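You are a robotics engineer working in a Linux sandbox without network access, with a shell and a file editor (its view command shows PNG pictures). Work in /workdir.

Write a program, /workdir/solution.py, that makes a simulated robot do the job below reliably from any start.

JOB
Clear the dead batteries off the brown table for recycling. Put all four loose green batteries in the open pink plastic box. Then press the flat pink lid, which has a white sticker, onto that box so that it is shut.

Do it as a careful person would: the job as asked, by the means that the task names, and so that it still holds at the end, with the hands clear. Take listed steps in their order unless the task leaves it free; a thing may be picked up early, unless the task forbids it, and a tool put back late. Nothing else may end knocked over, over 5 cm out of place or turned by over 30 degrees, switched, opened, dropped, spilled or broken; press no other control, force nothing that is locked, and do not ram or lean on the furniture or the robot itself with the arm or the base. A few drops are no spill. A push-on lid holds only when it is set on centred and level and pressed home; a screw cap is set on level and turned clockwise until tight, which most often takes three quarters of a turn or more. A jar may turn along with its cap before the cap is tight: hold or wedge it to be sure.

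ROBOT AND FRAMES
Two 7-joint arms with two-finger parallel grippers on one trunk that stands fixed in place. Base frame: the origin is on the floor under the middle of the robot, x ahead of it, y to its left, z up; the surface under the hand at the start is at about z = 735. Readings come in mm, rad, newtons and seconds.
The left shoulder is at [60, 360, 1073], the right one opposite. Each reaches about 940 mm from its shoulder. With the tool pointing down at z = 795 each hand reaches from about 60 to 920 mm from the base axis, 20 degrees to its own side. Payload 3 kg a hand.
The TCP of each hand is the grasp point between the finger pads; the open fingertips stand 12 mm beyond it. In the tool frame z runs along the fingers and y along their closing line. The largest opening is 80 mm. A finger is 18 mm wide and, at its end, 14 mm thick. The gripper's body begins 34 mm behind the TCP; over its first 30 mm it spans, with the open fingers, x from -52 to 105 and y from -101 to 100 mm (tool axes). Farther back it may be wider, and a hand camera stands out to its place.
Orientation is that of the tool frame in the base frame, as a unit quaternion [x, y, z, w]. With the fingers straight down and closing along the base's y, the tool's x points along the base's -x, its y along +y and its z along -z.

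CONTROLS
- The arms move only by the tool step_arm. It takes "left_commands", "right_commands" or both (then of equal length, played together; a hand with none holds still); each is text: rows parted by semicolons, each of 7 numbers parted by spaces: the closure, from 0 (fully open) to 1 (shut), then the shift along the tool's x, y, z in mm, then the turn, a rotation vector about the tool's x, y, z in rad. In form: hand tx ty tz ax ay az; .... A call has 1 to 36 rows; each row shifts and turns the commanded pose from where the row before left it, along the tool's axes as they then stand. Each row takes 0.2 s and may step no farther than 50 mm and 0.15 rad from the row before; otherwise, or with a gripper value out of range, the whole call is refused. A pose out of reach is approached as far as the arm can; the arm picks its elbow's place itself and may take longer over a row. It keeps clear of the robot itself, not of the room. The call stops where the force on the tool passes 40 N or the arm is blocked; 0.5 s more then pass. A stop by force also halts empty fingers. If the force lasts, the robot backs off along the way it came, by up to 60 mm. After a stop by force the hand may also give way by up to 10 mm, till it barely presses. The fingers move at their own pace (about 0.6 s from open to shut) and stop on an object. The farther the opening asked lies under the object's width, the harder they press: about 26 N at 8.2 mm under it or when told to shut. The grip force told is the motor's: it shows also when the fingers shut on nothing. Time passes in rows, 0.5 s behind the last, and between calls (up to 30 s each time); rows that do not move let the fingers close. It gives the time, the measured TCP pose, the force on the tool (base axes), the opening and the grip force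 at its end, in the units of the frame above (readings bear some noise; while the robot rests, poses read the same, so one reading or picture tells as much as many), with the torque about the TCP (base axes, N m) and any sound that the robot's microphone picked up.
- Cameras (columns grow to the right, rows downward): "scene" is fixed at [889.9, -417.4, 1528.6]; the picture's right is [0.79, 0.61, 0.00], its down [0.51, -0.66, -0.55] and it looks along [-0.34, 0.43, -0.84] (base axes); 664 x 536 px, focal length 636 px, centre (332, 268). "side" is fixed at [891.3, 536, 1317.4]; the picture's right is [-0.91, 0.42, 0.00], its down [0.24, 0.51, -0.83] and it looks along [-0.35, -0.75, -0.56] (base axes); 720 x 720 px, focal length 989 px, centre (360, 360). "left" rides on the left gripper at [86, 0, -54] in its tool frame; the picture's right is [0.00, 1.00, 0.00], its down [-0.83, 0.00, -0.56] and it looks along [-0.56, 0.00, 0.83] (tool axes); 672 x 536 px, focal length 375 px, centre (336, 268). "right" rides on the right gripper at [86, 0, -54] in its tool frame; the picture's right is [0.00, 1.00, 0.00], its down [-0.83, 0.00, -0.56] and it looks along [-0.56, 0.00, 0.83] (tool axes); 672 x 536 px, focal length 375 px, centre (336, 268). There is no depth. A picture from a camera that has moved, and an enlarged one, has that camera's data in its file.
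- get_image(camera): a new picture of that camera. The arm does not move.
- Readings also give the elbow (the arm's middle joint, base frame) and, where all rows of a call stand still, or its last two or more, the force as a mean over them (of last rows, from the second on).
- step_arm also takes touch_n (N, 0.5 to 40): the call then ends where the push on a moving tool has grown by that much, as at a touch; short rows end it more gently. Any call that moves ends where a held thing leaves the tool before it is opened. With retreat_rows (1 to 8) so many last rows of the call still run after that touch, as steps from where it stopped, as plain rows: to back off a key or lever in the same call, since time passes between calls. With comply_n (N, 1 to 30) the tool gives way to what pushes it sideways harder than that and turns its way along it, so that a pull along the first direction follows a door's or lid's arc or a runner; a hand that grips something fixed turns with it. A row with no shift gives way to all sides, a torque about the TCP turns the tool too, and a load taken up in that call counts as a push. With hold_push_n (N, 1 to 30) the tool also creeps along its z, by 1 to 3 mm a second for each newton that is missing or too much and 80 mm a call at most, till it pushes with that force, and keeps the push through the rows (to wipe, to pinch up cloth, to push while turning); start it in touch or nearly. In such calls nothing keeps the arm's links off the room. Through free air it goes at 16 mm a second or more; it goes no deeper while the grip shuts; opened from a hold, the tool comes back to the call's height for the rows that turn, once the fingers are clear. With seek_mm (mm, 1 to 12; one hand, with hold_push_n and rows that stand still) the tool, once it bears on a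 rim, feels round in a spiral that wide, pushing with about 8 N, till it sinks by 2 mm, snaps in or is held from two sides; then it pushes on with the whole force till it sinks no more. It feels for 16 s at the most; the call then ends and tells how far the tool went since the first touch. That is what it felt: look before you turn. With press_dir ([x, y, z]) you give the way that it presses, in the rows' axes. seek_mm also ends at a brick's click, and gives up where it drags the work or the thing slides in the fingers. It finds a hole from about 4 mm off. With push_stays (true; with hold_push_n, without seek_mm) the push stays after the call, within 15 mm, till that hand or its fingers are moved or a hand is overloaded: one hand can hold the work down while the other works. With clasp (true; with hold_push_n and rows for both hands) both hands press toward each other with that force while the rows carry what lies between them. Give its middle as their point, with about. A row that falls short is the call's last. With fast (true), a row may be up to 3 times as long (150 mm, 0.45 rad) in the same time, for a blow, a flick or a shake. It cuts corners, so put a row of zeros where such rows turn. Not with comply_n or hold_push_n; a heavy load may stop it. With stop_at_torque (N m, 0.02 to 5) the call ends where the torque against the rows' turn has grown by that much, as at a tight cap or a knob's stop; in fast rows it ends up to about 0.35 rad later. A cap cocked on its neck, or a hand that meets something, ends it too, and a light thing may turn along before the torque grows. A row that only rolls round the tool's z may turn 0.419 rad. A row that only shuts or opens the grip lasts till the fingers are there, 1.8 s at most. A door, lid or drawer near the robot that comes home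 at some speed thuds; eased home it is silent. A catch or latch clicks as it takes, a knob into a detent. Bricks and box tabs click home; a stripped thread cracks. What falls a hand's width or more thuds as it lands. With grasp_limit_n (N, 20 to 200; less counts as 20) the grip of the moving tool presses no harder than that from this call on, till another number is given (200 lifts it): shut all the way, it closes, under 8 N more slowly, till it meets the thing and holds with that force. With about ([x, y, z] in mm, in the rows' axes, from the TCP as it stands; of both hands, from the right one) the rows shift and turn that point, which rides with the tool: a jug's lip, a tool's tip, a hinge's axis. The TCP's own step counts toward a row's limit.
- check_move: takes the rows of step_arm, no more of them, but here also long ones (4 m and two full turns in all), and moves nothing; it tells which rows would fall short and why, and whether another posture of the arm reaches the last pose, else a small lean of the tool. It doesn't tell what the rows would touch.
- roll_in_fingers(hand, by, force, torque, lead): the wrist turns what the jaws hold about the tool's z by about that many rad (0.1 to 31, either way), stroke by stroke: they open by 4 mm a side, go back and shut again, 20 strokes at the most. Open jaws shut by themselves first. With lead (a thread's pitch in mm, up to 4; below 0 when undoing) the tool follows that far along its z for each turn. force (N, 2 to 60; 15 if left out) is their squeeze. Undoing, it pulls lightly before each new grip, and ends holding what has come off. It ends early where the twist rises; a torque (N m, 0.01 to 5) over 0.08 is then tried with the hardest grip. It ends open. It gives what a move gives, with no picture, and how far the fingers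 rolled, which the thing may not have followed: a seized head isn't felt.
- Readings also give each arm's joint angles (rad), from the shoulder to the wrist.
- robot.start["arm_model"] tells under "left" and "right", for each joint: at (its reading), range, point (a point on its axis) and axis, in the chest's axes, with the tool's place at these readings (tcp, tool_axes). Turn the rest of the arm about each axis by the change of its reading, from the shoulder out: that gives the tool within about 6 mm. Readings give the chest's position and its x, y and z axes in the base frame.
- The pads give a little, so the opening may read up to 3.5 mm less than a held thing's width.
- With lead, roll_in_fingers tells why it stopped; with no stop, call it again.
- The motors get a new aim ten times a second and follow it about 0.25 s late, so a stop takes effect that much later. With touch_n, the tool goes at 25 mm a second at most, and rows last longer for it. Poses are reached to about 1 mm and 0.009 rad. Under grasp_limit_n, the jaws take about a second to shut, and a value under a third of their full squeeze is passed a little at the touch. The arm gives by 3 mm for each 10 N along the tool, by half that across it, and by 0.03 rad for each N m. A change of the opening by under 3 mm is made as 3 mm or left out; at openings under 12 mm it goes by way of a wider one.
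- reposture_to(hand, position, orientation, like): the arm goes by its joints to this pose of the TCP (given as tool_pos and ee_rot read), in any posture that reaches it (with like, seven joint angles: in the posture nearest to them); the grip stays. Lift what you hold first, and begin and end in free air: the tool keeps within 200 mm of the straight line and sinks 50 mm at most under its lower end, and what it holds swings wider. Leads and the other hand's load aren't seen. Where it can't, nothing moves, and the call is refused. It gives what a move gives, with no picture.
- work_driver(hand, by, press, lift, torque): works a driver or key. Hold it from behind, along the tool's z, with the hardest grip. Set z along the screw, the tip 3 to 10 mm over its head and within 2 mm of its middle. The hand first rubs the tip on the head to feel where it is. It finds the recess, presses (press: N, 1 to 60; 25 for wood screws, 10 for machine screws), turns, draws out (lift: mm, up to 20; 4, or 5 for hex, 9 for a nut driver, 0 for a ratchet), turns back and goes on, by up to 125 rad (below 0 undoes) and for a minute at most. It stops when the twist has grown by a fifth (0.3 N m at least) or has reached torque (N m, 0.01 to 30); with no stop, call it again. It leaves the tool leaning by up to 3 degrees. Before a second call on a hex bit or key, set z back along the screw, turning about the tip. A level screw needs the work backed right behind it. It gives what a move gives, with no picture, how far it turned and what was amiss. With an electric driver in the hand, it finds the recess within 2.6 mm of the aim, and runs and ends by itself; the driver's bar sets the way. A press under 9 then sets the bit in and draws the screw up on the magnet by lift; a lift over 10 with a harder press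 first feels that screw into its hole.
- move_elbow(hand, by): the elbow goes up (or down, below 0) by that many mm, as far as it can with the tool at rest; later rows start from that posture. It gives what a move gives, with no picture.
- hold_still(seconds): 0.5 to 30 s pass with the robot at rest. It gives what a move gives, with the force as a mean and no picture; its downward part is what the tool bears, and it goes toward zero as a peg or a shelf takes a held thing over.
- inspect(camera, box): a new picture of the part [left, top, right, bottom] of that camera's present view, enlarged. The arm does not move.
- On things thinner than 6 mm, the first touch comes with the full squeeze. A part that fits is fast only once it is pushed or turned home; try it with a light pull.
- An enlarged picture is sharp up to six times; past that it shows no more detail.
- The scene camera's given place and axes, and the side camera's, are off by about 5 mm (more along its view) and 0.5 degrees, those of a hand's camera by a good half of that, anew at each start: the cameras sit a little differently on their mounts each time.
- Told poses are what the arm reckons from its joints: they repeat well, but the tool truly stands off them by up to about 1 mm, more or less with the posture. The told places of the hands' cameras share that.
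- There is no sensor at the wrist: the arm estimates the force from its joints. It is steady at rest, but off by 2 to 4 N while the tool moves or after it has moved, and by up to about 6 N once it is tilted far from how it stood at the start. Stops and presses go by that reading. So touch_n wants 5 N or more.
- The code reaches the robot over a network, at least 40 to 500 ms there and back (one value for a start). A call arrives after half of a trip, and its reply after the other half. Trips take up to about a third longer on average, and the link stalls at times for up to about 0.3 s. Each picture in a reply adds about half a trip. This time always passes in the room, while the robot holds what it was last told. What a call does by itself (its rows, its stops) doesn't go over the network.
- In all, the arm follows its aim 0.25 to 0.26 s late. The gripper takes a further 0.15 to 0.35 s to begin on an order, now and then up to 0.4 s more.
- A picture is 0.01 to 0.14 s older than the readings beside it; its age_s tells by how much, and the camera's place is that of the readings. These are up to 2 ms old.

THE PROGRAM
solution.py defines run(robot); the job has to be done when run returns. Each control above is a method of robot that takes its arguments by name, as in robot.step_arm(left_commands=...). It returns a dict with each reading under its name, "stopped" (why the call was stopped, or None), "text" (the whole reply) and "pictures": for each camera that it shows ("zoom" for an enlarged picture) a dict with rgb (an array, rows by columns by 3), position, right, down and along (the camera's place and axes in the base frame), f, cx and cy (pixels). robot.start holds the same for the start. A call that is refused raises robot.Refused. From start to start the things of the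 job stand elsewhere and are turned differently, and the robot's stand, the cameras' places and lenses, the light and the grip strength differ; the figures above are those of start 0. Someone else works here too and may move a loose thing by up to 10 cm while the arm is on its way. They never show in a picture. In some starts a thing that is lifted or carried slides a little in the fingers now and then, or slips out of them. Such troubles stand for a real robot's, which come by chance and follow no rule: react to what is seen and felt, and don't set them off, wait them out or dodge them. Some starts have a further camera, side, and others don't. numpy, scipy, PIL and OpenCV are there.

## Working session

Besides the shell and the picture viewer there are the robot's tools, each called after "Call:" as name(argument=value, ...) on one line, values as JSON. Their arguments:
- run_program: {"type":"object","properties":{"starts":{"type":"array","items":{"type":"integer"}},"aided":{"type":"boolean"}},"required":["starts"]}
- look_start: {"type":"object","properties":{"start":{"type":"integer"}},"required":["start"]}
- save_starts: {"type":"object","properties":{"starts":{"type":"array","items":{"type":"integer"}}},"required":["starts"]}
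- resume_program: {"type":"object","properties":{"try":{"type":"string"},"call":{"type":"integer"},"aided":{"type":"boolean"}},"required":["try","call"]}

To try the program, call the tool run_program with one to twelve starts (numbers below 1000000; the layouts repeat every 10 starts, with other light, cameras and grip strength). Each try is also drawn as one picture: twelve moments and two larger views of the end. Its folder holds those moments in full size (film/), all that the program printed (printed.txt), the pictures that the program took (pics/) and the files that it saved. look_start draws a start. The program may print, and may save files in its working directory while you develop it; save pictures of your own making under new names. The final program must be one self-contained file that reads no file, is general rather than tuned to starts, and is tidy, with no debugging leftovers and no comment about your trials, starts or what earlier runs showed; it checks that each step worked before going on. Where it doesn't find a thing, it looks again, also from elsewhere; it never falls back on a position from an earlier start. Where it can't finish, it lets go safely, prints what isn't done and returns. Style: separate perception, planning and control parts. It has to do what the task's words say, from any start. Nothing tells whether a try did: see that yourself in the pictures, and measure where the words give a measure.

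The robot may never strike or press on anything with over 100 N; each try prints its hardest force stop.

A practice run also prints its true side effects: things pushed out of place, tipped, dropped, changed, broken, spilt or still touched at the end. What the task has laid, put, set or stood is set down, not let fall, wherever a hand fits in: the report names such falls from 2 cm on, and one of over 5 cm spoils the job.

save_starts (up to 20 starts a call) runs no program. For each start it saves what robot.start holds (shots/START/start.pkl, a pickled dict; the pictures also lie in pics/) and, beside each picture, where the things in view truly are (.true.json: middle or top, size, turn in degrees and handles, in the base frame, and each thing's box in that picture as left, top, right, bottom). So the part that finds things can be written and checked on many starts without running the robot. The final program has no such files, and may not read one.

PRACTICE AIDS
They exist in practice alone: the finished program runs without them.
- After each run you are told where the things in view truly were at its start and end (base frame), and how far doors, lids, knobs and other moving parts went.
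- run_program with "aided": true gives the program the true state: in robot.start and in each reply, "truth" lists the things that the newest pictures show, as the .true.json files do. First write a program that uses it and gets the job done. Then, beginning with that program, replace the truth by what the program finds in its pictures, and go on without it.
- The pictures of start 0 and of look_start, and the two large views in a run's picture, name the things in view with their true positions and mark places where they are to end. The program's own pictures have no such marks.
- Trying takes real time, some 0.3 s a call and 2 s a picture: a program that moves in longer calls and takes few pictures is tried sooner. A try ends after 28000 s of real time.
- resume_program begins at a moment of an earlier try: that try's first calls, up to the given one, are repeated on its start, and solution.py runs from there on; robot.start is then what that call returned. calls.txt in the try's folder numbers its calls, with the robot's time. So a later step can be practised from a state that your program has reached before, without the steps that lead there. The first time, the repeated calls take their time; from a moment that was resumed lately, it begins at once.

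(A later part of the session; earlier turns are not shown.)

Call:
run_program(starts=[21,23,24,25,26,27,28,29], aided=true)

```text
start 21: the program ran to its end; ended at 168 s after 100 calls; force stops 0; side effects: none; picture: runs/011_start21/film.png
truly, at the start (base frame, mm): battery middle [546.0, -159.0, 742.0], turned -70.0 degrees; plastic box middle [787.0, -185.0, 751.0], turned -165.0 degrees; battery middle [541.0, 126.0, 742.0], turned -20.0 degrees; battery middle [683.0, -148.0, 742.0], turned -45.0 degrees; battery middle [495.0, 30.0, 742.0], turned -90.0 degrees; cross screwdriver middle [700.0, 310.0, 750.0], turned -20.0 degrees; box lid middle [678.0, 150.0, 737.0], turned -90.0 degrees
truly, at the end (base frame, mm): battery middle [732.0, -201.0, 746.0], turned 15.0 degrees; plastic box middle [780.0, -187.0, 751.0], turned -165.0 degrees; battery middle [810.0, -179.0, 746.0], turned 15.0 degrees; battery middle [760.0, -193.0, 746.0], turned 14.0 degrees; battery middle [746.0, -196.0, 746.0], turned -166.0 degrees; cross screwdriver middle [700.0, 310.0, 750.0], turned -20.0 degrees
1 LOOK right
       find_lid (679.5,150.4,89.9d q0.88) err[-0.4 0.5 -0.1d]
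       grip_lid xy [677.5 150.4] open 80 width 74 room 2.9
 82 139.9s right n2  [677.5 151.  786.9] yaw 89.8 lean [0.3 5.3] gap 80.0 F [ 1.4 -0.1 -0.2]   
 83 143.4s right n14 [677.1 150.3 747.9] yaw 89.8 lean [0.2 5.7] gap 80.0 F [0.1 1.  1.4] {'touch_n': 6.0} stopped in row 14 (right hand): the force on the tool changed by as much as was asked; the commanded pose now  
 84 144.2s right n1  [677.1 150.4 747.9] yaw 89.8 lean [0.2 5.7] gap 80.0 F [0.2 0.9 1.3]   
 85 146.1s right n1  [677.1 150.4 747.8] yaw 89.8 lean [0.2 5.7] gap 72.8 F [0.2 0.9 1.4]   
 86 147.5s right n4  [677.8 150.3 793.2] yaw 89.8 lean [0.2 5.7] gap 72.8 F [ 1.2 -0.1  1.7]   
 87 LOOK right
       find_hold base [ 0.4 -2.  14.7] room [679.8 151.3 778.5] ypr [89.9  0.2  1.2] (679.8,151.3,89.9d q0.00) err[-1.3 0.2 -0.1d][([678.0, 150.0, 782.0], 1)]
 88 150.7s right n12 [ 777.2 -187.7  794.9] yaw 15.2 lean [5.1 1.4] gap 72.8 F [-0.3  0.4  0.3]   
 89 LOOK right
       find_hold base [ 0.5 -2.  14.8] room [ 778.6 -189.4  780.1] ypr [15.3  0.8  1.2] (778.6,-189.4,15.3d q0.00) err[-1.2 0.2 0.3d][([777.0, -188.0, 784.0], 1)]
       box_under_lid (777.3,-188.2,14.6d q0.91) err[-0.3 -0.3 -0.4d]
       seating_pose (array([ 775.1, -186.1,  781.7]), 14.7, array([6.2, 0.4]))
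 90 152.0s right n2  [ 774.8 -185.7  789.2] yaw 14.7 lean [5.9 0.5] gap 72.8 F [-0.8  0.2  0.1]   
 91 153.0s right n2  [ 775.6 -185.9  788. ] yaw 14.3 lean [6.5 0.4] gap 72.8 F [-0.6 -0.2  0.1]   
 92 154.0s right n2  [ 774.3 -186.6  789.3] yaw 14.7 lean [5.9 0.5] gap 72.8 F [ 0.2 -0.1 -0.1]   
 93 156.6s right n8  [ 776.4 -185.5  780.5] yaw 14.7 lean [6.3 0.5] gap 72.8 F [-0.1 -0.7  0.8] {'touch_n': 6.0} stopped in row 8 (right hand): the force on the tool changed by as much as was asked; the commanded pose now l 
 94 158.8s right n8  [ 779.1 -185.   777.7] yaw 14.8 lean [6.9 0.5] gap 73.0 F [-5.8 -2.5 20.9] {'hold_push_n': 22.0}  ['heard: snap']
 95 159.8s right n2  [ 779.7 -184.7  777.9] yaw 14.8 lean [7.  0.6] gap 72.8 F [-3.9 -1.9 20.4]   
 96 161.9s right n1  [ 779.5 -184.8  777.8] yaw 14.7 lean [7.  0.7] gap 80.0 F [-0.8 -0.6 -0.7]   
 97 163.1s right n3  [ 777.5 -185.2  789.7] yaw 14.8 lean [6.3 0.4] gap 80.0 F [ 0.3 -1.1 -0.5]   
 98 164.1s right n2  [ 779.6 -185.   801.7] yaw 14.7 lean [7.  0.7] gap 80.0 F [ 0.3 -0.8  0.6]   
 99 LOOK right
100 168.1s right n15 [ 400.  -400.2 1000.9] yaw -0.0 lean [0.1 0.1] gap 80.0 F [0.8 1.1 0.9]   
Done.

start 23: the program ran to its end; ended at 95 s after 53 calls; force stops 0; side effects: none; picture: runs/011_start23/film.png
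truly, at the start (base frame, mm): battery middle [596.0, -209.0, 742.0], turned -70.0 degrees; plastic box middle [828.0, 118.0, 751.0], turned 87.0 degrees; battery middle [591.0, 76.0, 742.0], turned -20.0 degrees; battery middle [733.0, -198.0, 742.0], turned -45.0 degrees; battery middle [545.0, -20.0, 742.0], turned -90.0 degrees; cross screwdriver middle [750.0, 260.0, 750.0], turned -20.0 degrees; box lid middle [728.0, 100.0, 737.0], turned -90.0 degrees
truly, at the end (base frame, mm): battery middle [596.0, -209.0, 742.0], turned -70.0 degrees; plastic box middle [828.0, 93.0, 751.0], turned 90.0 degrees; battery middle [827.0, 64.0, 746.0], turned -92.0 degrees; battery middle [733.0, -198.0, 742.0], turned -45.0 degrees; battery middle [828.0, 98.0, 746.0], turned -93.0 degrees; cross screwdriver middle [750.0, 260.0, 750.0], turned -20.0 degrees
[-0.  -0.1] gap 80.1 F [ 2.9  0.1 -1.9]   
 39 LOOK left
       find_lid (727.5,101.8,90.2d q1.00) err[2.5 1.8 0.2d]
       find_box (825.2,94.6,89.9d q1.00) err[2.8 1.6 -0.1d]
       loose_batteries (733.9,-194.7,46.7d q0.93) err[-0.9 3.3 1.7d]
 40  70.9s right n9  [ 519.6 -169.5 1049.8] yaw -0.0 lean [ 0.  -0.1] gap 80.1 F [2.6 1.7 0. ]   
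 41 LOOK right
       find_lid (723.0,96.2,89.8d q1.00) err[7.0 -3.8 -0.2d]
       find_box (822.5,92.3,89.8d q0.96) err[5.5 -0.7 -0.2d]
       loose_batteries (594.6,-208.8,-159.5d q0.85) err[1.4 0.3 0.5d] (730.1,-196.4,-135.9d q0.90) err[2.9 1.6 -0.9d]
 42  74.8s right n9  [ 400.3 -400.   999.9] yaw -0.0 lean [0. 0.] gap 80.1 F [ 1.2  1.1 -0.5]   
Looking again, because the box is out of reach of the left hand.
 43  75.9s left  n2  [ 520.4  170.7 1049.7] yaw -0.0 lean [-0.1 -0.1] gap 80.1 F [ 1.7 -0.8 -1.3]   
 44 LOOK left
       find_lid (727.6,101.6,90.3d q1.00) err[2.4 1.6 0.3d]
       find_box (824.7,94.7,90.0d q1.00) err[3.3 1.7 -0.0d]
       loose_batteries (733.2,-195.1,47.3d q0.92) err[-0.2 2.9 2.3d]
 45  79.6s right n9  [ 519.9 -169.5 1050.3] yaw -0.0 lean [ 0.  -0.1] gap 80.1 F [ 1.6  0.9 -0.2]   
 46 LOOK right
       find_lid (723.3,96.2,89.9d q0.98) err[6.7 -3.8 -0.1d]
       find_box (822.2,92.4,89.8d q0.99) err[5.8 -0.6 -0.2d]
       loose_batteries (594.4,-208.5,-160.0d q0.88) err[1.6 0.5 -0.0d] (729.9,-196.5,-136.0d q0.90) err[3.1 1.5 -1.0d]
 47  83.3s right n9  [ 399.5 -400.   999.8] yaw -0.0 lean [0.  0.1] gap 80.1 F [1.7 2.8 0.3]   
Looking again, because the box is out of reach of the left hand.
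 48  84.4s left  n2  [ 520.   170.3 1049.8] yaw 0.3 lean [0.1 0.2] gap 80.1 F [ 1.7 -0.6 -1.2]   
 49 LOOK left
       find_lid (728.4,102.0,90.1d q0.97) err[1.5 2.0 0.1d]
       find_box (824.9,94.7,90.2d q1.00) err[3.1 1.7 0.2d]
       loose_batteries (733.5,-194.6,47.6d q0.93) err[-0.6 3.4 2.6d]
 50  88.2s right n9  [ 519.7 -170.1 1050.6] yaw -0.0 lean [0. 0.] gap 80.1 F [ 3.2 -0.2 -0.5]   
 51 LOOK right
       find_lid (723.3,96.2,89.9d q0.98) err[6.7 -3.8 -0.1d]
       find_box (822.1,92.3,90.2d q1.00) err[5.9 -0.7 0.2d]
       loose_batteries (594.1,-208.1,-159.5d q0.88) err[1.9 0.9 0.5d] (730.1,-196.3,-135.4d q0.90) err[2.9 1.7 -0.4d]
 52  92.0s right n9  [ 399.4 -400.4 1000.1] yaw -0.0 lean [0.  0.1] gap 80.1 F [1.7 1.7 0.5]   
Looking again, because the box is out of reach of the left hand.
 53  94.5s left  n9  [400.3 400.3 999.9] yaw 0.2 lean [0.2 0.1] gap 80.1 F [-0.4  0.3 -1.1]   
Not done.

start 24: the program ran to its end; ended at 288 s after 185 calls; force stops 0; side effects: battery is still touched; picture: runs/011_start24/film.png
truly, at the start (base frame, mm): battery middle [596.0, -159.0, 742.0], turned -70.0 degrees; plastic box middle [608.0, -73.0, 751.0], turned -23.0 degrees; battery middle [591.0, 126.0, 742.0], turned -20.0 degrees; battery middle [733.0, -148.0, 742.0], turned -45.0 degrees; battery middle [545.0, 30.0, 742.0], turned -90.0 degrees; cross screwdriver middle [750.0, 310.0, 750.0], turned -20.0 degrees; box lid middle [728.0, 150.0, 737.0], turned -90.0 degrees
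truly, at the end (base frame, mm): battery middle [683.0, -104.0, 746.0], turned 157.0 degrees; plastic box middle [637.0, -83.0, 751.0], turned -23.0 degrees; battery middle [398.0, -398.0, 996.0], turned -91.0 degrees; battery middle [620.0, -75.0, 746.0], turned -23.0 degrees; battery middle [648.0, -89.0, 746.0], turned -23.0 degrees; cross screwdriver middle [750.0, 310.0, 750.0], turned -20.0 degrees
_n': 6.0} stopped in row 5 (right hand): the force on the tool changed by as much as was asked; the commanded pose now l 
172 269.6s right n3  [612.  -72.  791.9] yaw 67.0 lean [-0.4  0.3] gap 12.8 F [ 0.1  0.6 -1.8]   
173 270.8s right n3  [635.4 -83.1 837.4] yaw 66.6 lean [ 0.2 -0.3] gap 12.8 F [-1.7 -0.9 -0.7]   
174 LOOK right
       INHAND [0.1 0.4 4.4] tilt 90
       find_box (636.5,-82.2,156.8d q1.00) err[-0.5 0.8 -0.2d]
       batteries_in_box [19.7  0.6]/3d/q0.87 [-13.6   2.8]/-3d/q0.85 [-50.5   1. ]/-1d/q0.92 TRUE [-51.3   1.7] z746 [1.1 1.3] z833 [19.3 -0.7] z746 [-13.2   1.7] z746
       plan_slot [26. 26.]
175 272.4s right n3  [612.5 -71.8 792.3] yaw 67.2 lean [-0.   0.3] gap 12.8 F [-1.4  0.4 -1. ]   
176 274.5s right n17 [612.8 -71.9 765.2] yaw 66.6 lean [ 0.2 -0.3] gap 12.8 F [-1.5 -0.2 -0.8] {'touch_n': 6.0} stopped in row 8 (right hand): the force on the tool changed by as much as was asked; the commanded pose now l 
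177 275.8s right n12 [613.3 -72.2 764.9] yaw 66.6 lean [-0.   0.3] gap 12.8 F [-1.8 -0.1  1.9] {'touch_n': 6.0} stopped in row 4 (right hand): the force on the tool changed by as much as was asked; the commanded pose now l 
178 276.9s right n3  [613.1 -71.6 792.5] yaw 66.5 lean [-0.   0.3] gap 12.8 F [-2.6  0.4 -2.3]   
179 278.1s right n3  [636.6 -82.3 837.4] yaw 67.2 lean [-0.4  0. ] gap 12.8 F [-1.   0.9 -0.8]   
180 LOOK right
       INHAND [-0.4 -0.3  4.4] tilt 90
       find_box (636.4,-82.4,156.8d q1.00) err[-0.3 0.8 -0.2d]
       batteries_in_box [18.  1.]/3d/q0.87 [-13.2   2. ]/-2d/q0.87 [-50.4   0.7]/-1d/q0.92 TRUE [-51.4   1.4] z746 [-0.4 -0.6] z833 [18.  -0.4] z746 [-13.3   1.5] z746
       plan_slot [26. 26.]
181 279.8s right n3  [612.2 -72.2 792. ] yaw 66.6 lean [ 0.3 -0.3] gap 12.8 F [-0.4  0.8  0. ]   
182 281.9s right n17 [612.6 -72.3 765.1] yaw 66.6 lean [0.1 0.2] gap 12.8 F [-1.1  1.6  0.1] {'touch_n': 6.0} stopped in row 8 (right hand): the force on the tool changed by as much as was asked; the commanded pose now l 
183 283.2s right n12 [612.8 -72.4 765.1] yaw 67.0 lean [-0.4  0.2] gap 12.8 F [-1.4  0.2 -1. ] {'touch_n': 6.0} stopped in row 4 (right hand): the force on the tool changed by as much as was asked; the commanded pose now l 
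184 284.3s right n3  [612.3 -72.1 792. ] yaw 67.2 lean [-0.4  0.2] gap 12.8 F [-1.8 -0.6 -0.6]   
Looking again, because the battery does not go down into the box.
185 287.7s right n14 [ 397.6 -398.  1000.6] yaw -0.5 lean [-0.  -0.3] gap 12.8 F [-1.4  1.9 -0.7]   
Not done.

start 25: the program ran to its end; ended at 151 s after 90 calls; force stops 0; side effects: none; picture: runs/011_start25/film.png
truly, at the start (base frame, mm): battery middle [596.0, -109.0, 742.0], turned -70.0 degrees; plastic box middle [662.0, 33.0, 751.0], turned 123.0 degrees; battery middle [591.0, 176.0, 742.0], turned -20.0 degrees; battery middle [733.0, -98.0, 742.0], turned -45.0 degrees; battery middle [545.0, 80.0, 742.0], turned -90.0 degrees; box lid middle [728.0, 200.0, 737.0], turned -90.0 degrees; cross screwdriver middle [750.0, 360.0, 750.0], turned -20.0 degrees
truly, at the end (base frame, mm): battery middle [670.0, 20.0, 746.0], turned -54.0 degrees; plastic box middle [665.0, 29.0, 751.0], turned 123.0 degrees; battery middle [685.0, -3.0, 746.0], turned -57.0 degrees; battery middle [650.0, 50.0, 746.0], turned -57.0 degrees; battery middle [693.0, -14.0, 746.0], turned -57.0 degrees; cross screwdriver middle [750.0, 360.0, 750.0], turned -20.0 degrees
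 -0.1] gap 19.0 F [-1.5 -0.9  0.2]   
 70 121.0s left  n16 [664.   31.7 791.6] yaw -57.4 lean [-0.2  0.4] gap 18.1 F [ 0.2  1.8 -1.4]   
 71 LOOK left
       find_box (664.8,30.4,122.4d q0.88) err[-1.0 0.4 -0.6d]
 72 123.6s left  n7  [728.9 199.8 802.4] yaw -90.2 lean [ 0.2 -0.4] gap 80.0 F [-1.7  2.1 -2.3]   
 73 LOOK left
       find_lid (730.1,199.8,89.8d q0.96) err[-0.2 0.1 -0.2d]
       grip_lid xy [728.1 199.8] open 80 width 74 room 2.9
 74 125.1s left  n2  [728.1 199.5 787.5] yaw -90.1 lean [0.  0.2] gap 80.0 F [ 0.4  0.8 -2. ]   
 75 128.9s left  n14 [728.4 199.8 747.8] yaw -90.1 lean [0.  0.2] gap 80.0 F [-1.7  2.1 -1.9] {'touch_n': 6.0} stopped in row 14 (left hand): the force on the tool changed by as much as was asked; the commanded pose now l 
 76 129.7s left  n1  [728.4 199.8 747.8] yaw -90.1 lean [0.  0.2] gap 80.0 F [-1.8  1.9 -2.1]   
 77 131.5s left  n1  [728.4 199.8 747.8] yaw -90.1 lean [0.  0.2] gap 73.0 F [-1.6  1.8 -2.2]   
 78 133.0s left  n4  [727.9 200.3 792.9] yaw -90.1 lean [0.  0.2] gap 73.0 F [ 0.3  2.9 -3. ]   
 79 LOOK left
       find_hold base [-1.   2.  13.7] room [729.9 199.4 779.2] ypr [-90.3  -0.1  -1. ] (729.9,199.4,-90.3d q0.00) err[-0.6 -0.1 -0.3d][([728.0, 200.0, 782.0], 1)]
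 80 135.4s left  n7  [664.3  30.3 795.9] yaw -58.2 lean [ 0.1 -0.3] gap 73.0 F [-0.4  0.3 -3.1]   
 81 LOOK left
       find_hold base [-1.   2.  13.8] room [666.6  30.4 782.1] ypr [-58.2  -0.4  -1. ] (666.6,30.4,-58.2d q0.00) err[-1.0 0.4 -0.2d][([664.0, 30.0, 785.0], 1)]
       box_under_lid (664.4,30.3,122.5d q0.77) err[-0.8 -0.0 -0.5d]
       seating_pose (array([662.4,  30. , 780.7]), -57.6, array([0.7, 0.6]))
 82 136.9s left  n2  [662.8  29.9 787.4] yaw -57.2 lean [0.4 0.8] gap 73.0 F [-0.1  1.1 -1.8]   
 83 139.0s left  n7  [662.5  29.4 780.3] yaw -57.2 lean [0.9 0.5] gap 73.0 F [-0.3  3.3  2.6] {'touch_n': 6.0}  
 84 141.3s left  n8  [664.8  28.  776.2] yaw -57.6 lean [1.3 0.2] gap 73.0 F [-2.8  3.8 19.6] {'hold_push_n': 22.0}  ['heard: snap']
 85 142.3s left  n2  [665.   27.9 776.2] yaw -57.6 lean [1.4 0.2] gap 73.0 F [-2.2  3.4 19.3]   
 86 144.4s left  n1  [664.9  27.8 776.5] yaw -57.6 lean [1.1 0.2] gap 80.0 F [-1.1  1.7 -2.7]   
 87 145.7s left  n3  [662.1  29.4 789.3] yaw -57.7 lean [1.1 0.6] gap 80.0 F [-1.3  2.7 -1.5]   
 88 146.8s left  n2  [665.6  28.1 801.6] yaw -57.4 lean [0.9 0.2] gap 80.0 F [ 1.   0.9 -2.6]   
 89 LOOK left
 90 151.0s left  n16 [399.7 400.1 999.8] yaw -0.2 lean [0. 0.] gap 80.0 F [-0.1  2.  -1.9]   
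Done.

start 26: the program ran to its end; ended at 291 s after 185 calls; force stops 0; side effects: battery is still touched; picture: runs/011_start26/film.png
truly, at the start (base frame, mm): battery middle [596.0, -159.0, 742.0], turned -70.0 degrees; plastic box middle [618.0, -88.0, 751.0], turned 0.0 degrees; battery middle [591.0, 126.0, 742.0], turned -20.0 degrees; battery middle [733.0, -148.0, 742.0], turned -45.0 degrees; battery middle [545.0, 30.0, 742.0], turned -90.0 degrees; cross screwdriver middle [750.0, 310.0, 750.0], turned -20.0 degrees; box lid middle [728.0, 150.0, 737.0], turned -90.0 degrees
truly, at the end (base frame, mm): battery middle [543.0, -86.0, 746.0], turned 0.0 degrees; plastic box middle [594.0, -87.0, 751.0], turned 0.0 degrees; battery middle [401.0, -402.0, 995.0], turned -90.0 degrees; battery middle [610.0, -87.0, 746.0], turned 0.0 degrees; battery middle [574.0, -87.0, 746.0], turned -1.0 degrees; cross screwdriver middle [750.0, 310.0, 750.0], turned -20.0 degrees
ch_n': 6.0} stopped in row 3 (right hand): the force on the tool changed by as much as was asked; the commanded pose now l 
172 272.1s right n3  [618.6 -87.8 792.6] yaw 90.0 lean [-0.1  0.1] gap 12.9 F [-1.1  0.3 -0.5]   
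173 273.3s right n3  [593.7 -86.6 836.8] yaw 89.6 lean [ 0.2 -0.1] gap 12.9 F [ 0.3 -1.2 -0.4]   
174 LOOK right
       INHAND [ 1.4 -0.3  4.8] tilt 90
       find_box (593.3,-87.5,-0.4d q1.00) err[-0.5 -0.3 -0.4d]
       batteries_in_box [-50.9   2. ]/1d/q0.94 [-19.4   0.6]/-0d/q0.93 [16.7 -0.4]/-1d/q0.90 TRUE [-51.3   1.2] z746 [ 0.7 -0.5] z832 [16.7  0.6] z746 [-19.3  -0.6] z746
       plan_slot [26. 26.]
175 274.9s right n3  [619.  -88.2 792.7] yaw 89.5 lean [-0.  -0.2] gap 12.9 F [-0.8  1.2  0.1]   
176 277.1s right n17 [619.6 -87.6 765.4] yaw 89.6 lean [-0.2  0.3] gap 12.9 F [-0.1  0.4 -0.1] {'touch_n': 6.0} stopped in row 8 (right hand): the force on the tool changed by as much as was asked; the commanded pose now l 
177 278.2s right n12 [619.  -87.5 765.1] yaw 89.6 lean [-0.  -0.2] gap 12.9 F [ 0.1 -0.5  0. ] {'touch_n': 6.0} stopped in row 3 (right hand): the force on the tool changed by as much as was asked; the commanded pose now l 
178 279.4s right n3  [618.2 -87.3 792.1] yaw 89.5 lean [-0.  -0.2] gap 12.9 F [-0.8  0.4 -2.2]   
179 280.6s right n3  [594.1 -87.7 837. ] yaw 89.6 lean [-0.  -0.2] gap 12.9 F [-0.2  0.9  0.2]   
180 LOOK right
       INHAND [1.3 0.1 5. ] tilt 90
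       find_box (593.3,-87.3,-0.4d q1.00) err[-0.7 0.7 -0.4d]
       batteries_in_box [-51.   2.]/1d/q0.94 [-18.7   0.1]/-0d/q0.93 [16.6 -0.6]/-1d/q0.88 TRUE [-51.3   1. ] z746 [ 0.7 -1.7] z832 [16.7  0.4] z746 [-19.3   0.2] z746
       plan_slot [26. 26.]
181 282.2s right n3  [618.8 -87.2 792.2] yaw 89.9 lean [0.1 0.2] gap 12.9 F [-0.9 -2.   0.6]   
182 284.5s right n17 [619.9 -87.4 765.2] yaw 89.5 lean [0.  0.2] gap 12.9 F [ 0.  -0.1  0.3] {'touch_n': 6.0} stopped in row 9 (right hand): the force on the tool changed by as much as was asked; the commanded pose now l 
183 285.9s right n12 [619.2 -87.4 765.2] yaw 89.5 lean [ 0.2 -0.3] gap 12.9 F [ 0.4 -1.8 -0.3] {'touch_n': 6.0} stopped in row 4 (right hand): the force on the tool changed by as much as was asked; the commanded pose now l 
184 287.2s right n3  [618.9 -87.8 791.8] yaw 89.4 lean [ 0.2 -0.3] gap 12.9 F [ 0.9 -1.  -0.4]   
Looking again, because the battery does not go down into the box.
185 290.5s right n14 [ 401.4 -401.8 1000.1] yaw 0.1 lean [-0.1  0.3] gap 12.9 F [ 0.6  1.2 -0.6]   
Not done.

start 27: the program ran to its end; ended at 153 s after 91 calls; force stops 0; side effects: none; picture: runs/011_start27/film.png
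truly, at the start (base frame, mm): battery middle [546.0, -109.0, 742.0], turned -70.0 degrees; plastic box middle [632.0, 22.0, 751.0], turned -144.0 degrees; battery middle [541.0, 176.0, 742.0], turned -20.0 degrees; battery middle [683.0, -98.0, 742.0], turned -45.0 degrees; battery middle [495.0, 80.0, 742.0], turned -90.0 degrees; cross screwdriver middle [700.0, 360.0, 750.0], turned -20.0 degrees; box lid middle [678.0, 200.0, 737.0], turned -90.0 degrees; box lid middle [936.0, -56.0, 768.0], turned -91.0 degrees; pencil middle [928.0, -56.0, 743.0], turned -91.0 degrees; plastic box middle [938.0, -56.0, 751.0], turned -91.0 degrees; pencil middle [946.0, -56.0, 743.0], turned -91.0 degrees
truly, at the end (base frame, mm): battery middle [624.0, 13.0, 746.0], turned 37.0 degrees; plastic box middle [633.0, 19.0, 751.0], turned -143.0 degrees; battery middle [592.0, -11.0, 746.0], turned -143.0 degrees; battery middle [646.0, 26.0, 746.0], turned 35.0 degrees; battery middle [608.0, 3.0, 746.0], turned -143.0 degrees; cross screwdriver middle [700.0, 360.0, 750.0], turned -20.0 degrees
2 -0.3 -1. ]   
 72 LOOK left
       find_lid (680.2,199.5,89.9d q0.92) err[-0.5 0.2 -0.1d]
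       grip_lid xy [678.2 199.5] open 80 width 74 room 2.9
 73 123.2s left  n2  [677.8 199.4 786.9] yaw -89.8 lean [-0.   0.2] gap 80.1 F [ 0.1 -0.1  0. ]   
 74 126.9s left  n14 [678.7 199.1 747.7] yaw -90.3 lean [-0.1 -0.1] gap 80.1 F [0.3 1.2 1.3] {'touch_n': 6.0} stopped in row 14 (left hand): the force on the tool changed by as much as was asked; the commanded pose now l 
 75 127.7s left  n1  [678.7 199.1 747.7] yaw -90.3 lean [-0.1 -0.1] gap 80.1 F [0.1 1.3 1.1]   
 76 129.5s left  n1  [678.7 199.  747.7] yaw -90.3 lean [-0.2  0. ] gap 72.9 F [0.2 1.2 0.8]   
 77 130.9s left  n4  [678.7 199.5 792.4] yaw -90.3 lean [-0.2  0. ] gap 72.9 F [ 0.7 -0.1  0.6]   
 78 LOOK left
       find_hold base [-0.1  2.  13.8] room [680.7 199.4 778.6] ypr [-90.1  -0.1  -0.9] (680.7,199.4,-90.1d q0.00) err[-0.6 0.7 -0.1d][([678.0, 200.0, 782.0], 1)]
 79 135.6s left  n19 [632.8  20.6 796.3] yaw 36.3 lean [-0.  -0.4] gap 72.9 F [0.1 0.9 1.2]   
 80 LOOK left
       find_hold base [-0.2  2.  13.8] room [631.7  22.3 782.5] ypr [36.4  0.2 -1. ] (631.7,22.3,36.4d q0.00) err[-1.1 -0.0 0.4d][([632.0, 20.0, 785.0], 1)]
       box_under_lid (632.4,20.0,36.3d q0.79) err[-0.3 -0.3 0.3d]
       seating_pose (array([633.4,  18.4, 780.8]), 36.2, array([-0.4,  0.6]))
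 81 136.9s left  n2  [632.5  17.9 788.7] yaw 36.2 lean [-0.1  0.8] gap 72.9 F [-0.6  1.6  1.2]   
 82 137.9s left  n2  [634.6  18.4 787.2] yaw 36.3 lean [-0.8  0.5] gap 72.9 F [0.3 1.3 1.7]   
 83 139.0s left  n2  [633.1  17.8 788.2] yaw 36.3 lean [-0.5  1.1] gap 72.9 F [0.5 1.6 1.3]   
 84 141.5s left  n8  [633.7  18.6 780.3] yaw 36.2 lean [-0.3  0.4] gap 72.9 F [-0.1  0.8  1.3] {'touch_n': 6.0} stopped in row 8 (left hand): the force on the tool changed by as much as was asked; the commanded pose now li 
 85 143.7s left  n8  [634.6  17.9 778.7] yaw 36.2 lean [-0.   0.5] gap 72.9 F [-3.5  3.3 21.4] {'hold_push_n': 22.0}  ['heard: snap']
 86 144.7s left  n2  [635.   17.7 778.7] yaw 36.3 lean [0.  0.4] gap 72.9 F [-2.4  2.6 21. ]   
 87 146.8s left  n1  [634.8  17.7 778.8] yaw 36.3 lean [-0.   0.5] gap 80.1 F [0.  0.6 0.9]   
 88 148.1s left  n3  [633.5  19.2 791.4] yaw 36.4 lean [-0.   0.5] gap 80.1 F [0.8 0.7 0.5]   
 89 149.1s left  n2  [634.3  17.6 802.2] yaw 36.3 lean [-0.   0.5] gap 80.1 F [ 0.5 -0.2  0.2]   
 90 LOOK left
 91 153.4s left  n16 [ 401.6  400.8 1000.9] yaw 0.0 lean [-0.2 -0.3] gap 80.1 F [-0.3  0.5 -1.3]   
Done.

start 28: the program ran to its end; ended at 322 s after 187 calls; force stops 1, the hardest at 40 N; side effects: battery is still touched; picture: runs/011_start28/film.png
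truly, at the start (base frame, mm): battery middle [546.0, -159.0, 742.0], turned -70.0 degrees; plastic box middle [780.0, -6.0, 751.0], turned 65.0 degrees; battery middle [541.0, 126.0, 742.0], turned -20.0 degrees; battery middle [683.0, -148.0, 742.0], turned -45.0 degrees; battery middle [495.0, 30.0, 742.0], turned -90.0 degrees; cross screwdriver middle [700.0, 310.0, 750.0], turned -20.0 degrees; box lid middle [678.0, 150.0, 737.0], turned -90.0 degrees; eraser middle [928.0, 110.0, 745.0], turned -84.0 degrees; box lid middle [926.0, 76.0, 763.0], turned -88.0 degrees
truly, at the end (base frame, mm): battery middle [778.0, -13.0, 746.0], turned -115.0 degrees; plastic box middle [772.0, -28.0, 751.0], turned 67.0 degrees; battery middle [752.0, -73.0, 746.0], turned -113.0 degrees; battery middle [399.0, -400.0, 993.0], turned -90.0 degrees; battery middle [764.0, -44.0, 746.0], turned -113.0 degrees; cross screwdriver middle [700.0, 310.0, 750.0], turned -20.0 degrees
4] {'touch_n': 6.0} stopped in row 4 (right hand): the force on the tool changed by as much as was asked; the commanded pose now l 
174 301.4s right n3  [782.3  -4.7 792.3] yaw -23.3 lean [4.2 2.2] gap 13.1 F [-0.4 -0.1 -2.5]   
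175 302.7s right n3  [771.1 -28.1 837.5] yaw -22.7 lean [4.2 1.5] gap 13.1 F [ 0.9 -0.1 -1.3]   
176 LOOK right
       INHAND [1.7 0.3 5.4] tilt 93
       find_box (771.6,-28.2,66.8d q1.00) err[0.2 -0.3 -0.2d]
       batteries_in_box [-50.   -0.7]/-1d/q0.93 [-17.7   0.4]/-0d/q0.93 [16.5 -0.5]/-1d/q0.95 TRUE [16.5  0.1] z746 [-49.8   0. ] z746 [0.5 2. ] z832 [-17.5   0.8] z746
       plan_slot [26. 26.]
177 304.7s right n3  [782.1  -5.  792.8] yaw -23.1 lean [4.3 2.4] gap 13.1 F [ 1.4  0.1 -0.9]   
178 306.9s right n17 [781.9  -4.  766.9] yaw -23.1 lean [4.3 2.3] gap 13.1 F [ 0.4 -2.5 -1. ] {'touch_n': 6.0} stopped in row 8 (right hand): the force on the tool changed by as much as was asked; the commanded pose now l 
179 308.4s right n12 [782.4  -3.7 766.9] yaw -23.6 lean [4.4 1.8] gap 13.1 F [-0.4 -3.2 -1. ] {'touch_n': 6.0} stopped in row 4 (right hand): the force on the tool changed by as much as was asked; the commanded pose now l 
180 309.7s right n3  [781.5  -3.8 792.2] yaw -23.6 lean [4.4 1.8] gap 13.1 F [ 0.6 -1.7 -2.5]   
181 311.0s right n3  [772.2 -28.7 837.2] yaw -23.0 lean [4.1 2. ] gap 13.1 F [ 0.6 -1.1 -1.4]   
182 LOOK right
       INHAND [0.8 0.2 6.2] tilt 93
       find_box (771.6,-28.5,66.8d q1.00) err[0.2 -0.6 -0.2d]
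       batteries_in_box [-49.9  -0.3]/-1d/q0.92 [-17.4   0.4]/-0d/q0.93 [16.7 -0.3]/-1d/q0.94 TRUE [16.8  0.2] z746 [-48.6   0.5] z746 [ 0.6 -0.2] z831 [-17.3   0.9] z746
       plan_slot [26. 26.]
183 312.9s right n3  [781.8  -4.2 792.1] yaw -23.0 lean [4.3 2.4] gap 13.1 F [ 1.2 -0.8 -2.3]   
184 315.2s right n17 [781.9  -4.5 766.4] yaw -23.6 lean [4.2 1.7] gap 13.1 F [ 1.3 -1.8 -0.1] {'touch_n': 6.0} stopped in row 8 (right hand): the force on the tool changed by as much as was asked; the commanded pose now l 
185 316.6s right n12 [782.8  -4.9 766.6] yaw -23.1 lean [4.1 2.3] gap 13.1 F [ 0.8 -0.9  0.4] {'touch_n': 6.0} stopped in row 4 (right hand): the force on the tool changed by as much as was asked; the commanded pose now l 
186 317.9s right n3  [782.   -5.2 792.7] yaw -23.1 lean [4.2 2.3] gap 13.1 F [ 0.6 -0.9 -2. ]   
Looking again, because the battery does not go down into the box.
187 322.4s right n18 [ 399.2 -400.   998.2] yaw -0.0 lean [ 0.2 -0.2] gap 13.1 F [ 1.2 -1.3 -2. ]   
Not done.

start 29: the program ran to its end; ended at 256 s after 154 calls; force stops 2, the hardest at 40 N; side effects: battery is still touched; picture: runs/011_start29/film.png
truly, at the start (base frame, mm): battery middle [597.0, -159.0, 742.0], turned -70.0 degrees; plastic box middle [724.0, 17.0, 751.0], turned -126.0 degrees; battery middle [591.0, 127.0, 742.0], turned -20.0 degrees; battery middle [733.0, -148.0, 742.0], turned -45.0 degrees; battery middle [545.0, 30.0, 742.0], turned -90.0 degrees; box lid middle [728.0, 150.0, 737.0], turned -90.0 degrees; cross screwdriver middle [750.0, 310.0, 750.0], turned -20.0 degrees
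truly, at the end (base frame, mm): battery middle [682.0, -39.0, 746.0], turned -126.0 degrees; plastic box middle [713.0, 1.0, 751.0], turned -126.0 degrees; battery middle [402.0, -402.0, 994.0], turned -89.0 degrees; battery middle [720.0, 13.0, 746.0], turned -125.0 degrees; battery middle [699.0, -16.0, 746.0], turned 54.0 degrees; cross screwdriver middle [750.0, 310.0, 750.0], turned -20.0 degrees
6d q0.99) err[5.0 -6.4 -0.4d]
       find_box (713.1,0.6,53.8d q1.00) err[-0.1 -0.4 -0.2d]
       loose_batteries (628.9,66.0,-178.2d q0.90) err[-0.9 1.0 1.8d]
138 228.6s left  n9  [ 399.7  400.4 1000.7] yaw -0.1 lean [0. 0.] gap 80.0 F [ 1.1 -0.5  0. ]   
139 231.8s right n12 [626.1  62.5 802.1] yaw -0.2 lean [-0.2 -0.2] gap 31.6 F [ 1.  -1.  -0.1]   
140 LOOK right
       loose_batteries (628.1,63.9,-179.2d q0.93) err[-0.1 -1.1 0.8d]
       grip_battery xy [628.1  63.9] open 32 width 14 room 9.0
141 233.1s right n2  [628.3  63.9 787.7] yaw 0.8 lean [-0.3  0.3] gap 31.6 F [ 1.6 -1.5  1.6]   
142 236.9s right n14 [627.8  64.  746. ] yaw 0.7 lean [0. 0.] gap 31.6 F [ 1.5 -2.7  0.2] {'touch_n': 6.0} stopped in row 14 (right hand): the force on the tool changed by as much as was asked; the commanded pose now  
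143 237.7s right n1  [627.8  64.  746. ] yaw 0.8 lean [-0.   0.1] gap 31.6 F [ 1.4 -2.6  0.3]   
144 239.1s right n1  [627.8  64.1 746. ] yaw 0.8 lean [-0.   0.1] gap 13.1 F [ 1.6 -2.7  0.3]   
145 240.5s right n4  [628.4  63.9 793.2] yaw 0.7 lean [-0.   0.1] gap 13.1 F [ 0.2 -0.3 -0.1]   
146 242.3s right n6  [709.5  -0.5 838.4] yaw -36.2 lean [ 0.5 -0. ] gap 13.1 F [-0.4 -1.5 -0.2]   
147 LOOK right
       INHAND [-0.1  0.7  4.4] tilt 90
       find_box (712.7,-0.2,53.9d q0.88) err[-0.5 -1.1 -0.1d]
       batteries_in_box [-50.3   1.2]/-2d/q0.93 [-21.3   1.4]/-1d/q0.90 [14.   1.8]/2d/q0.91 TRUE [-49.5   2. ] z746 [-1.5  2.3] z834 [14.9  1.9] z746 [-20.9   1.8] z746
       plan_slot [26. 26.]
148 244.1s right n3  [727.8  20.8 791.8] yaw -36.1 lean [-0.1 -0.2] gap 13.1 F [ 0.3 -1.5 -0.2]   
149 246.8s right n17 [728.6  21.4 763.6] yaw -36.1 lean [-0.1 -0.2] gap 13.1 F [-0.8 -2.3  0.9] {'touch_n': 6.0} stopped in row 10 (right hand): the force on the tool changed by as much as was asked; the commanded pose now  
150 248.6s right n12 [728.   20.2 763.8] yaw -36.1 lean [-0.2  0.2] gap 13.1 F [ 0.2 -2.6  0.6] {'touch_n': 6.0} stopped in row 5 (right hand): the force on the tool changed by as much as was asked; the commanded pose now l 
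151 249.9s right n3  [727.6  20.2 792.5] yaw -36.1 lean [-0.1  0.3] gap 13.1 F [ 0.7 -0.6  0.3]   
152 251.1s right n3  [712.3  -0.7 836.6] yaw -36.6 lean [ 0.2 -0.2] gap 13.1 F [-2.1 -2.3 -0.3]   
153 LOOK right
       INHAND [0.7 0.4 3.6] tilt 90
       find_box None
Looking again, because the box is not where it was.
154 255.6s right n17 [ 401.5 -402.2  999.4] yaw 0.2 lean [-0.   0.1] gap 13.0 F [1.  0.4 0.3]   
Not done.
```

```bash
cd /workdir; for s in 24 26 28 29; do echo == $s; grep -n "find_box\|plan_slot\|in_box\|touch_n': 12\|Looking" runs/011_start$s/printed.txt | cut -c1-200 | head -28; done
```

```text
== 24
5:       find_box (607.0,-72.8,157.2d q1.00) err[1.0 0.2 0.2d]
11:       find_box (607.7,-73.2,157.1d q1.00) err[0.3 -0.2 0.1d]
26:       find_box (607.9,-72.8,157.1d q1.00) err[-0.1 0.2 0.1d]
27:       batteries_in_box  TRUE [1.3 1.8] z832
28:       plan_slot [-26. -26.]
35:       find_box (606.8,-72.5,157.1d q1.00) err[-0.4 0.4 0.1d]
36:       batteries_in_box [-27.4   0.1]/-1d/q0.93 TRUE [-27.7   0.8] z746
49:       find_box (606.8,-72.4,157.1d q1.00) err[-0.5 0.4 0.1d]
50:       batteries_in_box [-27.4   0.1]/-0d/q0.93 TRUE [-27.7   0.9] z746 [0.5 0.9] z833
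51:       plan_slot [  7.8 -19.7]
54: 32  50.9s right n8  [624.3 -81.1 751.8] yaw 67.2 lean [-0.1 -0.1] gap 13.0 F [-0.5  0.4 -1.9] {'touch_n': 12.0}  
59:       find_box (610.8,-73.4,157.0d q1.00) err[-0.5 0.4 0.0d]
60:       batteries_in_box [-14.3   0.3]/-0d/q0.93 [-50.4   0.4]/-1d/q0.92 TRUE [-51.    1.8] z746 [-15.1   1.8] z746
73:       find_box (610.7,-73.6,157.0d q1.00) err[-0.3 0.4 0.0d]
74:       batteries_in_box [-14.5   2.1]/-2d/q0.88 [-50.5   0.6]/-1d/q0.92 TRUE [-51.    1.7] z746 [-0.4  0.3] z833 [-15.1   1.7] z746
75:       plan_slot [21.6 -5.7]
78: 48  74.2s right n8  [616.3 -75.5 751.3] yaw 67.0 lean [0.1 0.1] gap 13.0 F [-0.8  0.3  5.2] {'touch_n': 12.0}  
83:       find_box (636.0,-83.9,157.0d q1.00) err[-0.1 0.1 0.0d]
86:       find_box (636.0,-84.3,157.0d q1.00) err[0.3 -0.1 0.0d]
87:       batteries_in_box [21.   0.3]/-0d/q0.93 [-13.6   0.3]/-0d/q0.94 [-50.2   0.7]/-1d/q0.92 TRUE [-51.3   0.7] z746 [20.8 -0.3] z746 [-13.3   0.5] z746
100:       find_box (635.9,-83.9,157.0d q1.00) err[-0.0 0.2 0.0d]
101:       batteries_in_box [21.5  0.5]/1d/q0.91 [-13.8   2.5]/-2d/q0.86 [-50.6   0.8]/-1d/q0.92 TRUE [-51.6   1. ] z746 [-0.6  0.9] z832 [20.5  0.1] z746 [-13.6   0.9] z746
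102:       plan_slot [26. 26.]
110:       find_box (635.9,-84.0,156.9d q1.00) err[0.0 0.1 -0.1d]
111:       batteries_in_box [22.5  0.2]/1d/q0.93 [-13.5   1.9]/-2d/q0.87 [-50.3   0.6]/-1d/q0.92 TRUE [-51.6   0.9] z746 [-0.1 -0. ] z833 [22.4  0.9] z746 [-13.5   0.8] z746
112:       plan_slot [26. 26.]
120:       find_box (636.3,-83.7,156.9d q1.00) err[-0.4 -0.2 -0.1d]
121:       batteries_in_box [22.3  0.8]/1d/q0.91 [-13.4   2.3]/-3d/q0.87 [-50.4   0.5]/-0d/q0.92 TRUE [-51.3   1.3] z746 [0.7 1.7] z834 [21.7  0.9] z746 [-13.2   1.2] z746
== 26
5:       find_box (616.6,-87.5,0.2d q1.00) err[1.4 0.5 0.2d]
11:       find_box (617.6,-87.8,0.0d q1.00) err[0.4 0.2 0.0d]
26:       find_box (617.7,-87.7,-0.0d q1.00) err[-0.3 0.3 -0.0d]
27:       batteries_in_box  TRUE [-1.7 -0.3] z834
28:       plan_slot [-26. -26.]
35:       find_box (617.6,-87.7,0.0d q1.00) err[-0.3 0.4 0.0d]
36:       batteries_in_box [-25.3   1.4]/-0d/q0.95 TRUE [-25.6   0.7] z746
49:       find_box (617.4,-87.6,0.0d q1.00) err[-0.4 0.6 0.0d]
50:       batteries_in_box [-25.2   1.2]/-0d/q0.96 TRUE [-25.4   0.6] z746 [ 0.6 -0.4] z833
51:       plan_slot [ 10.  -19.7]
54: 32  52.2s right n9  [597.2 -87.7 752.1] yaw 89.8 lean [0. 0.] gap 12.9 F [ 2.7 -1.  -1.5] {'touch_n': 12.0}  
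59:       find_box (615.6,-87.4,0.0d q1.00) err[-0.6 0.4 0.0d]
60:       batteries_in_box [-51.3   1.3]/1d/q0.93 [-18.7   0.5]/0d/q0.94 TRUE [-50.6   0.5] z746 [-18.6  -0.6] z746
73:       find_box (615.4,-87.5,0.1d q1.00) err[-0.5 0.6 0.1d]
74:       batteries_in_box [-51.1   1.5]/1d/q0.94 [-18.8   0.8]/0d/q0.93 TRUE [-50.4   0.6] z746 [-0.4 -1.5] z834 [-18.4  -0.5] z746
75:       plan_slot [16.4 -5.7]
78: 48  75.9s right n7  [609.4 -87.6 751.1] yaw 89.7 lean [0. 0.] gap 12.7 F [ 2.2 -0.8  2.5] {'touch_n': 12.0}  
83:       find_box (592.7,-88.1,-0.5d q1.00) err[0.1 0.3 -0.5d]
86:       find_box (592.7,-87.9,-0.6d q1.00) err[-0.1 0.3 -0.6d]
87:       batteries_in_box [-51.1   1.7]/1d/q0.94 [-19.4   0.7]/-0d/q0.93 [16.6  0.3]/-0d/q0.95 TRUE [-50.7   1.4] z746 [16.3 -0.9] z746 [-18.7  -0.3] z746
100:       find_box (592.7,-88.0,-0.5d q1.00) err[0.0 0.3 -0.5d]
101:       batteries_in_box [-51.1   1.3]/1d/q0.94 [-19.4   0.5]/-1d/q0.93 [16.3 -0. ]/-1d/q0.93 TRUE [-50.7   1.5] z746 [ 0.3 -1. ] z832 [16.3 -0.8] z746 [-18.7  -0.2] z746
102:       plan_slot [26. 26.]
110:       find_box (592.9,-87.9,-0.5d q1.00) err[-0.1 0.1 -0.5d]
111:       batteries_in_box [-51.    1.9]/1d/q0.94 [-18.7   0.7]/-0d/q0.92 [16.6 -0.4]/-2d/q0.90 TRUE [-50.9   1.4] z746 [-0.9 -1.2] z830 [16.1  0. ] z746 [-18.9  -0.3] z746
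112:       plan_slot [26. 26.]
120:       find_box (593.1,-87.6,-0.5d q1.00) err[-0.4 -0.1 -0.5d]
121:       batteries_in_box [-51.1   1.8]/1d/q0.94 [-19.1   0.4]/-0d/q0.94 [16.7 -0.7]/-2d/q0.89 TRUE [-51.1   1.2] z746 [-0.1 -1.4] z830 [15.9 -0.2] z746 [-19.1  -0.5] z746
== 28
5:       find_box (778.4,-5.2,65.5d q1.00) err[1.6 0.8 0.5d]
11:       find_box (773.5,-8.0,65.5d q1.00) err[6.5 -2.0 0.5d]
26:       find_box (780.0,-6.2,65.5d q1.00) err[-0.1 -0.1 0.5d]
27:       batteries_in_box  TRUE [1.  0.5] z832
28:       plan_slot [-26. -26.]
36:       find_box (780.6,-5.9,65.6d q1.00) err[0.4 -0.1 -0.4d]
37:       batteries_in_box [-25.7  -0.5]/-1d/q0.95 TRUE [-26.3  -0.4] z746
50:       find_box (780.6,-6.0,65.5d q0.88) err[0.4 -0.1 -0.5d]
51:       batteries_in_box [-25.9  -0.4]/-1d/q0.95 TRUE [-26.3  -0.3] z746 [ 0.1 -0.4] z832
52:       plan_slot [  9.6 -19.7]
55: 33  59.0s left  n9  [772.9 -24.3 753.9] yaw -24.5 lean [ 5.9 -3.2] gap 13.1 F [ 0.5  0.3 -0.1] {'touch_n': 12.0}  
60:       find_box (780.4,-7.6,65.6d q1.00) err[-0.6 -0.4 -0.4d]
61:       batteries_in_box [-50.7  -0.3]/-2d/q0.90 [-18.2   0.7]/0d/q0.94 TRUE [-50.2   0.7] z746 [-18.8   1.8] z746
74:       find_box (780.2,-7.1,65.6d q1.00) err[-0.3 -0.0 -0.4d]
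75:       batteries_in_box [-51.   -0.2]/-2d/q0.89 [-18.1   0.4]/0d/q0.93 TRUE [-0.4  1.2] z833 [-50.5   0.4] z746 [-19.2   1.5] z746
76:       plan_slot [17.1 -5.7]
79: 49  86.5s left  n7  [777.7 -12.1 752.1] yaw -24.3 lean [ 5.6 -3.2] gap 12.9 F [0.  0.8 3.4] {'touch_n': 12.0}  
84:       find_box (771.1,-28.5,67.1d q1.00) err[0.1 0.5 0.1d]
87:       find_box (770.8,-28.9,67.0d q1.00) err[0.2 0.0 -0.0d]
88:       batteries_in_box [-50.4  -1.3]/-1d/q0.89 [-17.4   0.2]/0d/q0.94 [16.  -0.1]/-1d/q0.94 TRUE [16.7  1.4] z746 [-49.3   0.6] z746 [-17.    1.3] z746
102:       find_box (770.1,-28.7,67.0d q1.00) err[0.9 -0.0 0.0d]
103:       batteries_in_box [-49.9  -0.1]/-1d/q0.93 [-17.5   0.7]/0d/q0.93 [16.5  0. ]/-1d/q0.94 TRUE [16.7  0.7] z746 [-49.2  -0.1] z746 [0.6 0.4] z832 [-16.9   0.6] z746
104:       plan_slot [26. 26.]
112:       find_box (770.5,-28.7,67.0d q1.00) err[0.6 0.1 -0.0d]
113:       batteries_in_box [-50.2  -0.4]/-2d/q0.93 [-17.8   0.3]/0d/q0.93 [16.5 -0.1]/-1d/q0.94 TRUE [16.9  0.2] z746 [-49.4   0.2] z746 [0.4 0.7] z832 [-17.1   0.9] z746
114:       plan_slot [26. 26.]
122:       find_box (770.7,-28.3,67.0d q1.00) err[0.1 -0.4 -0.0d]
123:       batteries_in_box [-49.7  -0. ]/-1d/q0.93 [-17.3   0.4]/-0d/q0.93 [16.1  0.2]/-1d/q0.94 TRUE [16.5  0.2] z746 [-49.4  -0.6] z746 [ 0.4 -0.1] z832 [-17.5   1. ] z746
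== 29
5:       find_box (721.6,15.0,53.3d q1.00) err[2.4 -2.0 -0.7d]
11:       find_box (723.8,16.0,53.9d q1.00) err[0.2 -1.0 -0.1d]
26:       find_box (723.4,16.0,53.9d q0.74) err[-0.1 -1.1 -0.1d]
27:       batteries_in_box  TRUE [-1.5  1.9] z833
28:       plan_slot [-26. -26.]
35:       find_box (723.8,16.3,53.9d q0.75) err[-0.2 -0.7 -0.1d]
36:       batteries_in_box [-26.2   0.8]/-1d/q0.94 TRUE [-25.7   0.8] z746
49:       find_box (724.4,16.7,53.7d q0.75) err[-0.5 -0.0 -0.3d]
50:       batteries_in_box [-27.1   0.4]/-0d/q0.95 TRUE [-26.4   0.9] z746 [-0.6  1.3] z834
51:       plan_slot [  8.1 -19.7]
54: 32  51.2s right n8  [712.4   0.8 750.1] yaw -36.3 lean [-0.1  0. ] gap 13.3 F [ 1.7 -2.   4.1] {'touch_n': 12.0}  
59:       find_box (723.6,15.8,54.0d q0.75) err[-0.4 -1.2 -0.0d]
60:       batteries_in_box [-50.   1.]/-1d/q0.94 [-20.7   1.2]/-0d/q0.92 TRUE [-49.4   1.9] z746 [-20.2   0.9] z746
73:       find_box (723.7,15.8,54.0d q0.74) err[-0.4 -1.1 -0.0d]
74:       batteries_in_box [-49.5   1.2]/-1d/q0.94 [-20.6   0.9]/-0d/q0.92 TRUE [-49.5   2. ] z746 [ 0.9 -0.9] z834 [-20.3   1. ] z746
75:       plan_slot [14.7 -5.7]
78: 48  78.2s right n7  [720.6  12.1 749.8] yaw -36.3 lean [0. 0.] gap 13.2 F [ 0.6 -0.2  1.8] {'touch_n': 12.0}  
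83:       find_box (711.8,-0.1,54.0d q0.75) err[-0.5 -1.0 0.0d]
86:       find_box (712.3,-0.2,54.0d q0.75) err[-1.0 -0.8 -0.0d]
87:       batteries_in_box [-50.1   1.1]/-2d/q0.93 [-21.    1.5]/-0d/q0.90 [15. -1.]/-0d/q0.94 TRUE [-50.    1.2] z746 [15.   0.2] z746 [-20.6   1.5] z746
100:       find_box (711.8,-0.4,54.0d q0.63) err[-0.6 -1.3 -0.0d]
101:       batteries_in_box [-49.8   1.2]/-2d/q0.93 [-20.7   1.5]/-0d/q0.92 [14.9  0.9]/1d/q0.90 TRUE [-49.5   0.8] z746 [0.7 1.4] z833 [15.5 -0.2] z746 [-20.1   1.1] z746
102:       plan_slot [26. 26.]
110:       find_box (711.8,-0.3,54.0d q0.74) err[-0.7 -1.2 0.0d]
111:       batteries_in_box [-50.4   1.1]/-1d/q0.93 [-20.9   2.2]/-0d/q0.88 [13.8  0.9]/1d/q0.90 TRUE [-49.6   0.8] z746 [0.6 1.5] z834 [15.4 -0.2] z746 [-20.2   1.2] z746
112:       plan_slot [26. 26.]
120:       find_box (712.0,-0.4,54.0d q0.74) err[-0.8 -1.1 -0.0d]
121:       batteries_in_box [-50.2   0.8]/-1d/q0.93 [-20.9   1.8]/-0d/q0.88 [14.   1.3]/2d/q0.90 TRUE [-49.7   0.9] z746 [-0.1  2.4] z834 [15.3 -0. ] z746 [-20.3   1.3] z746
```

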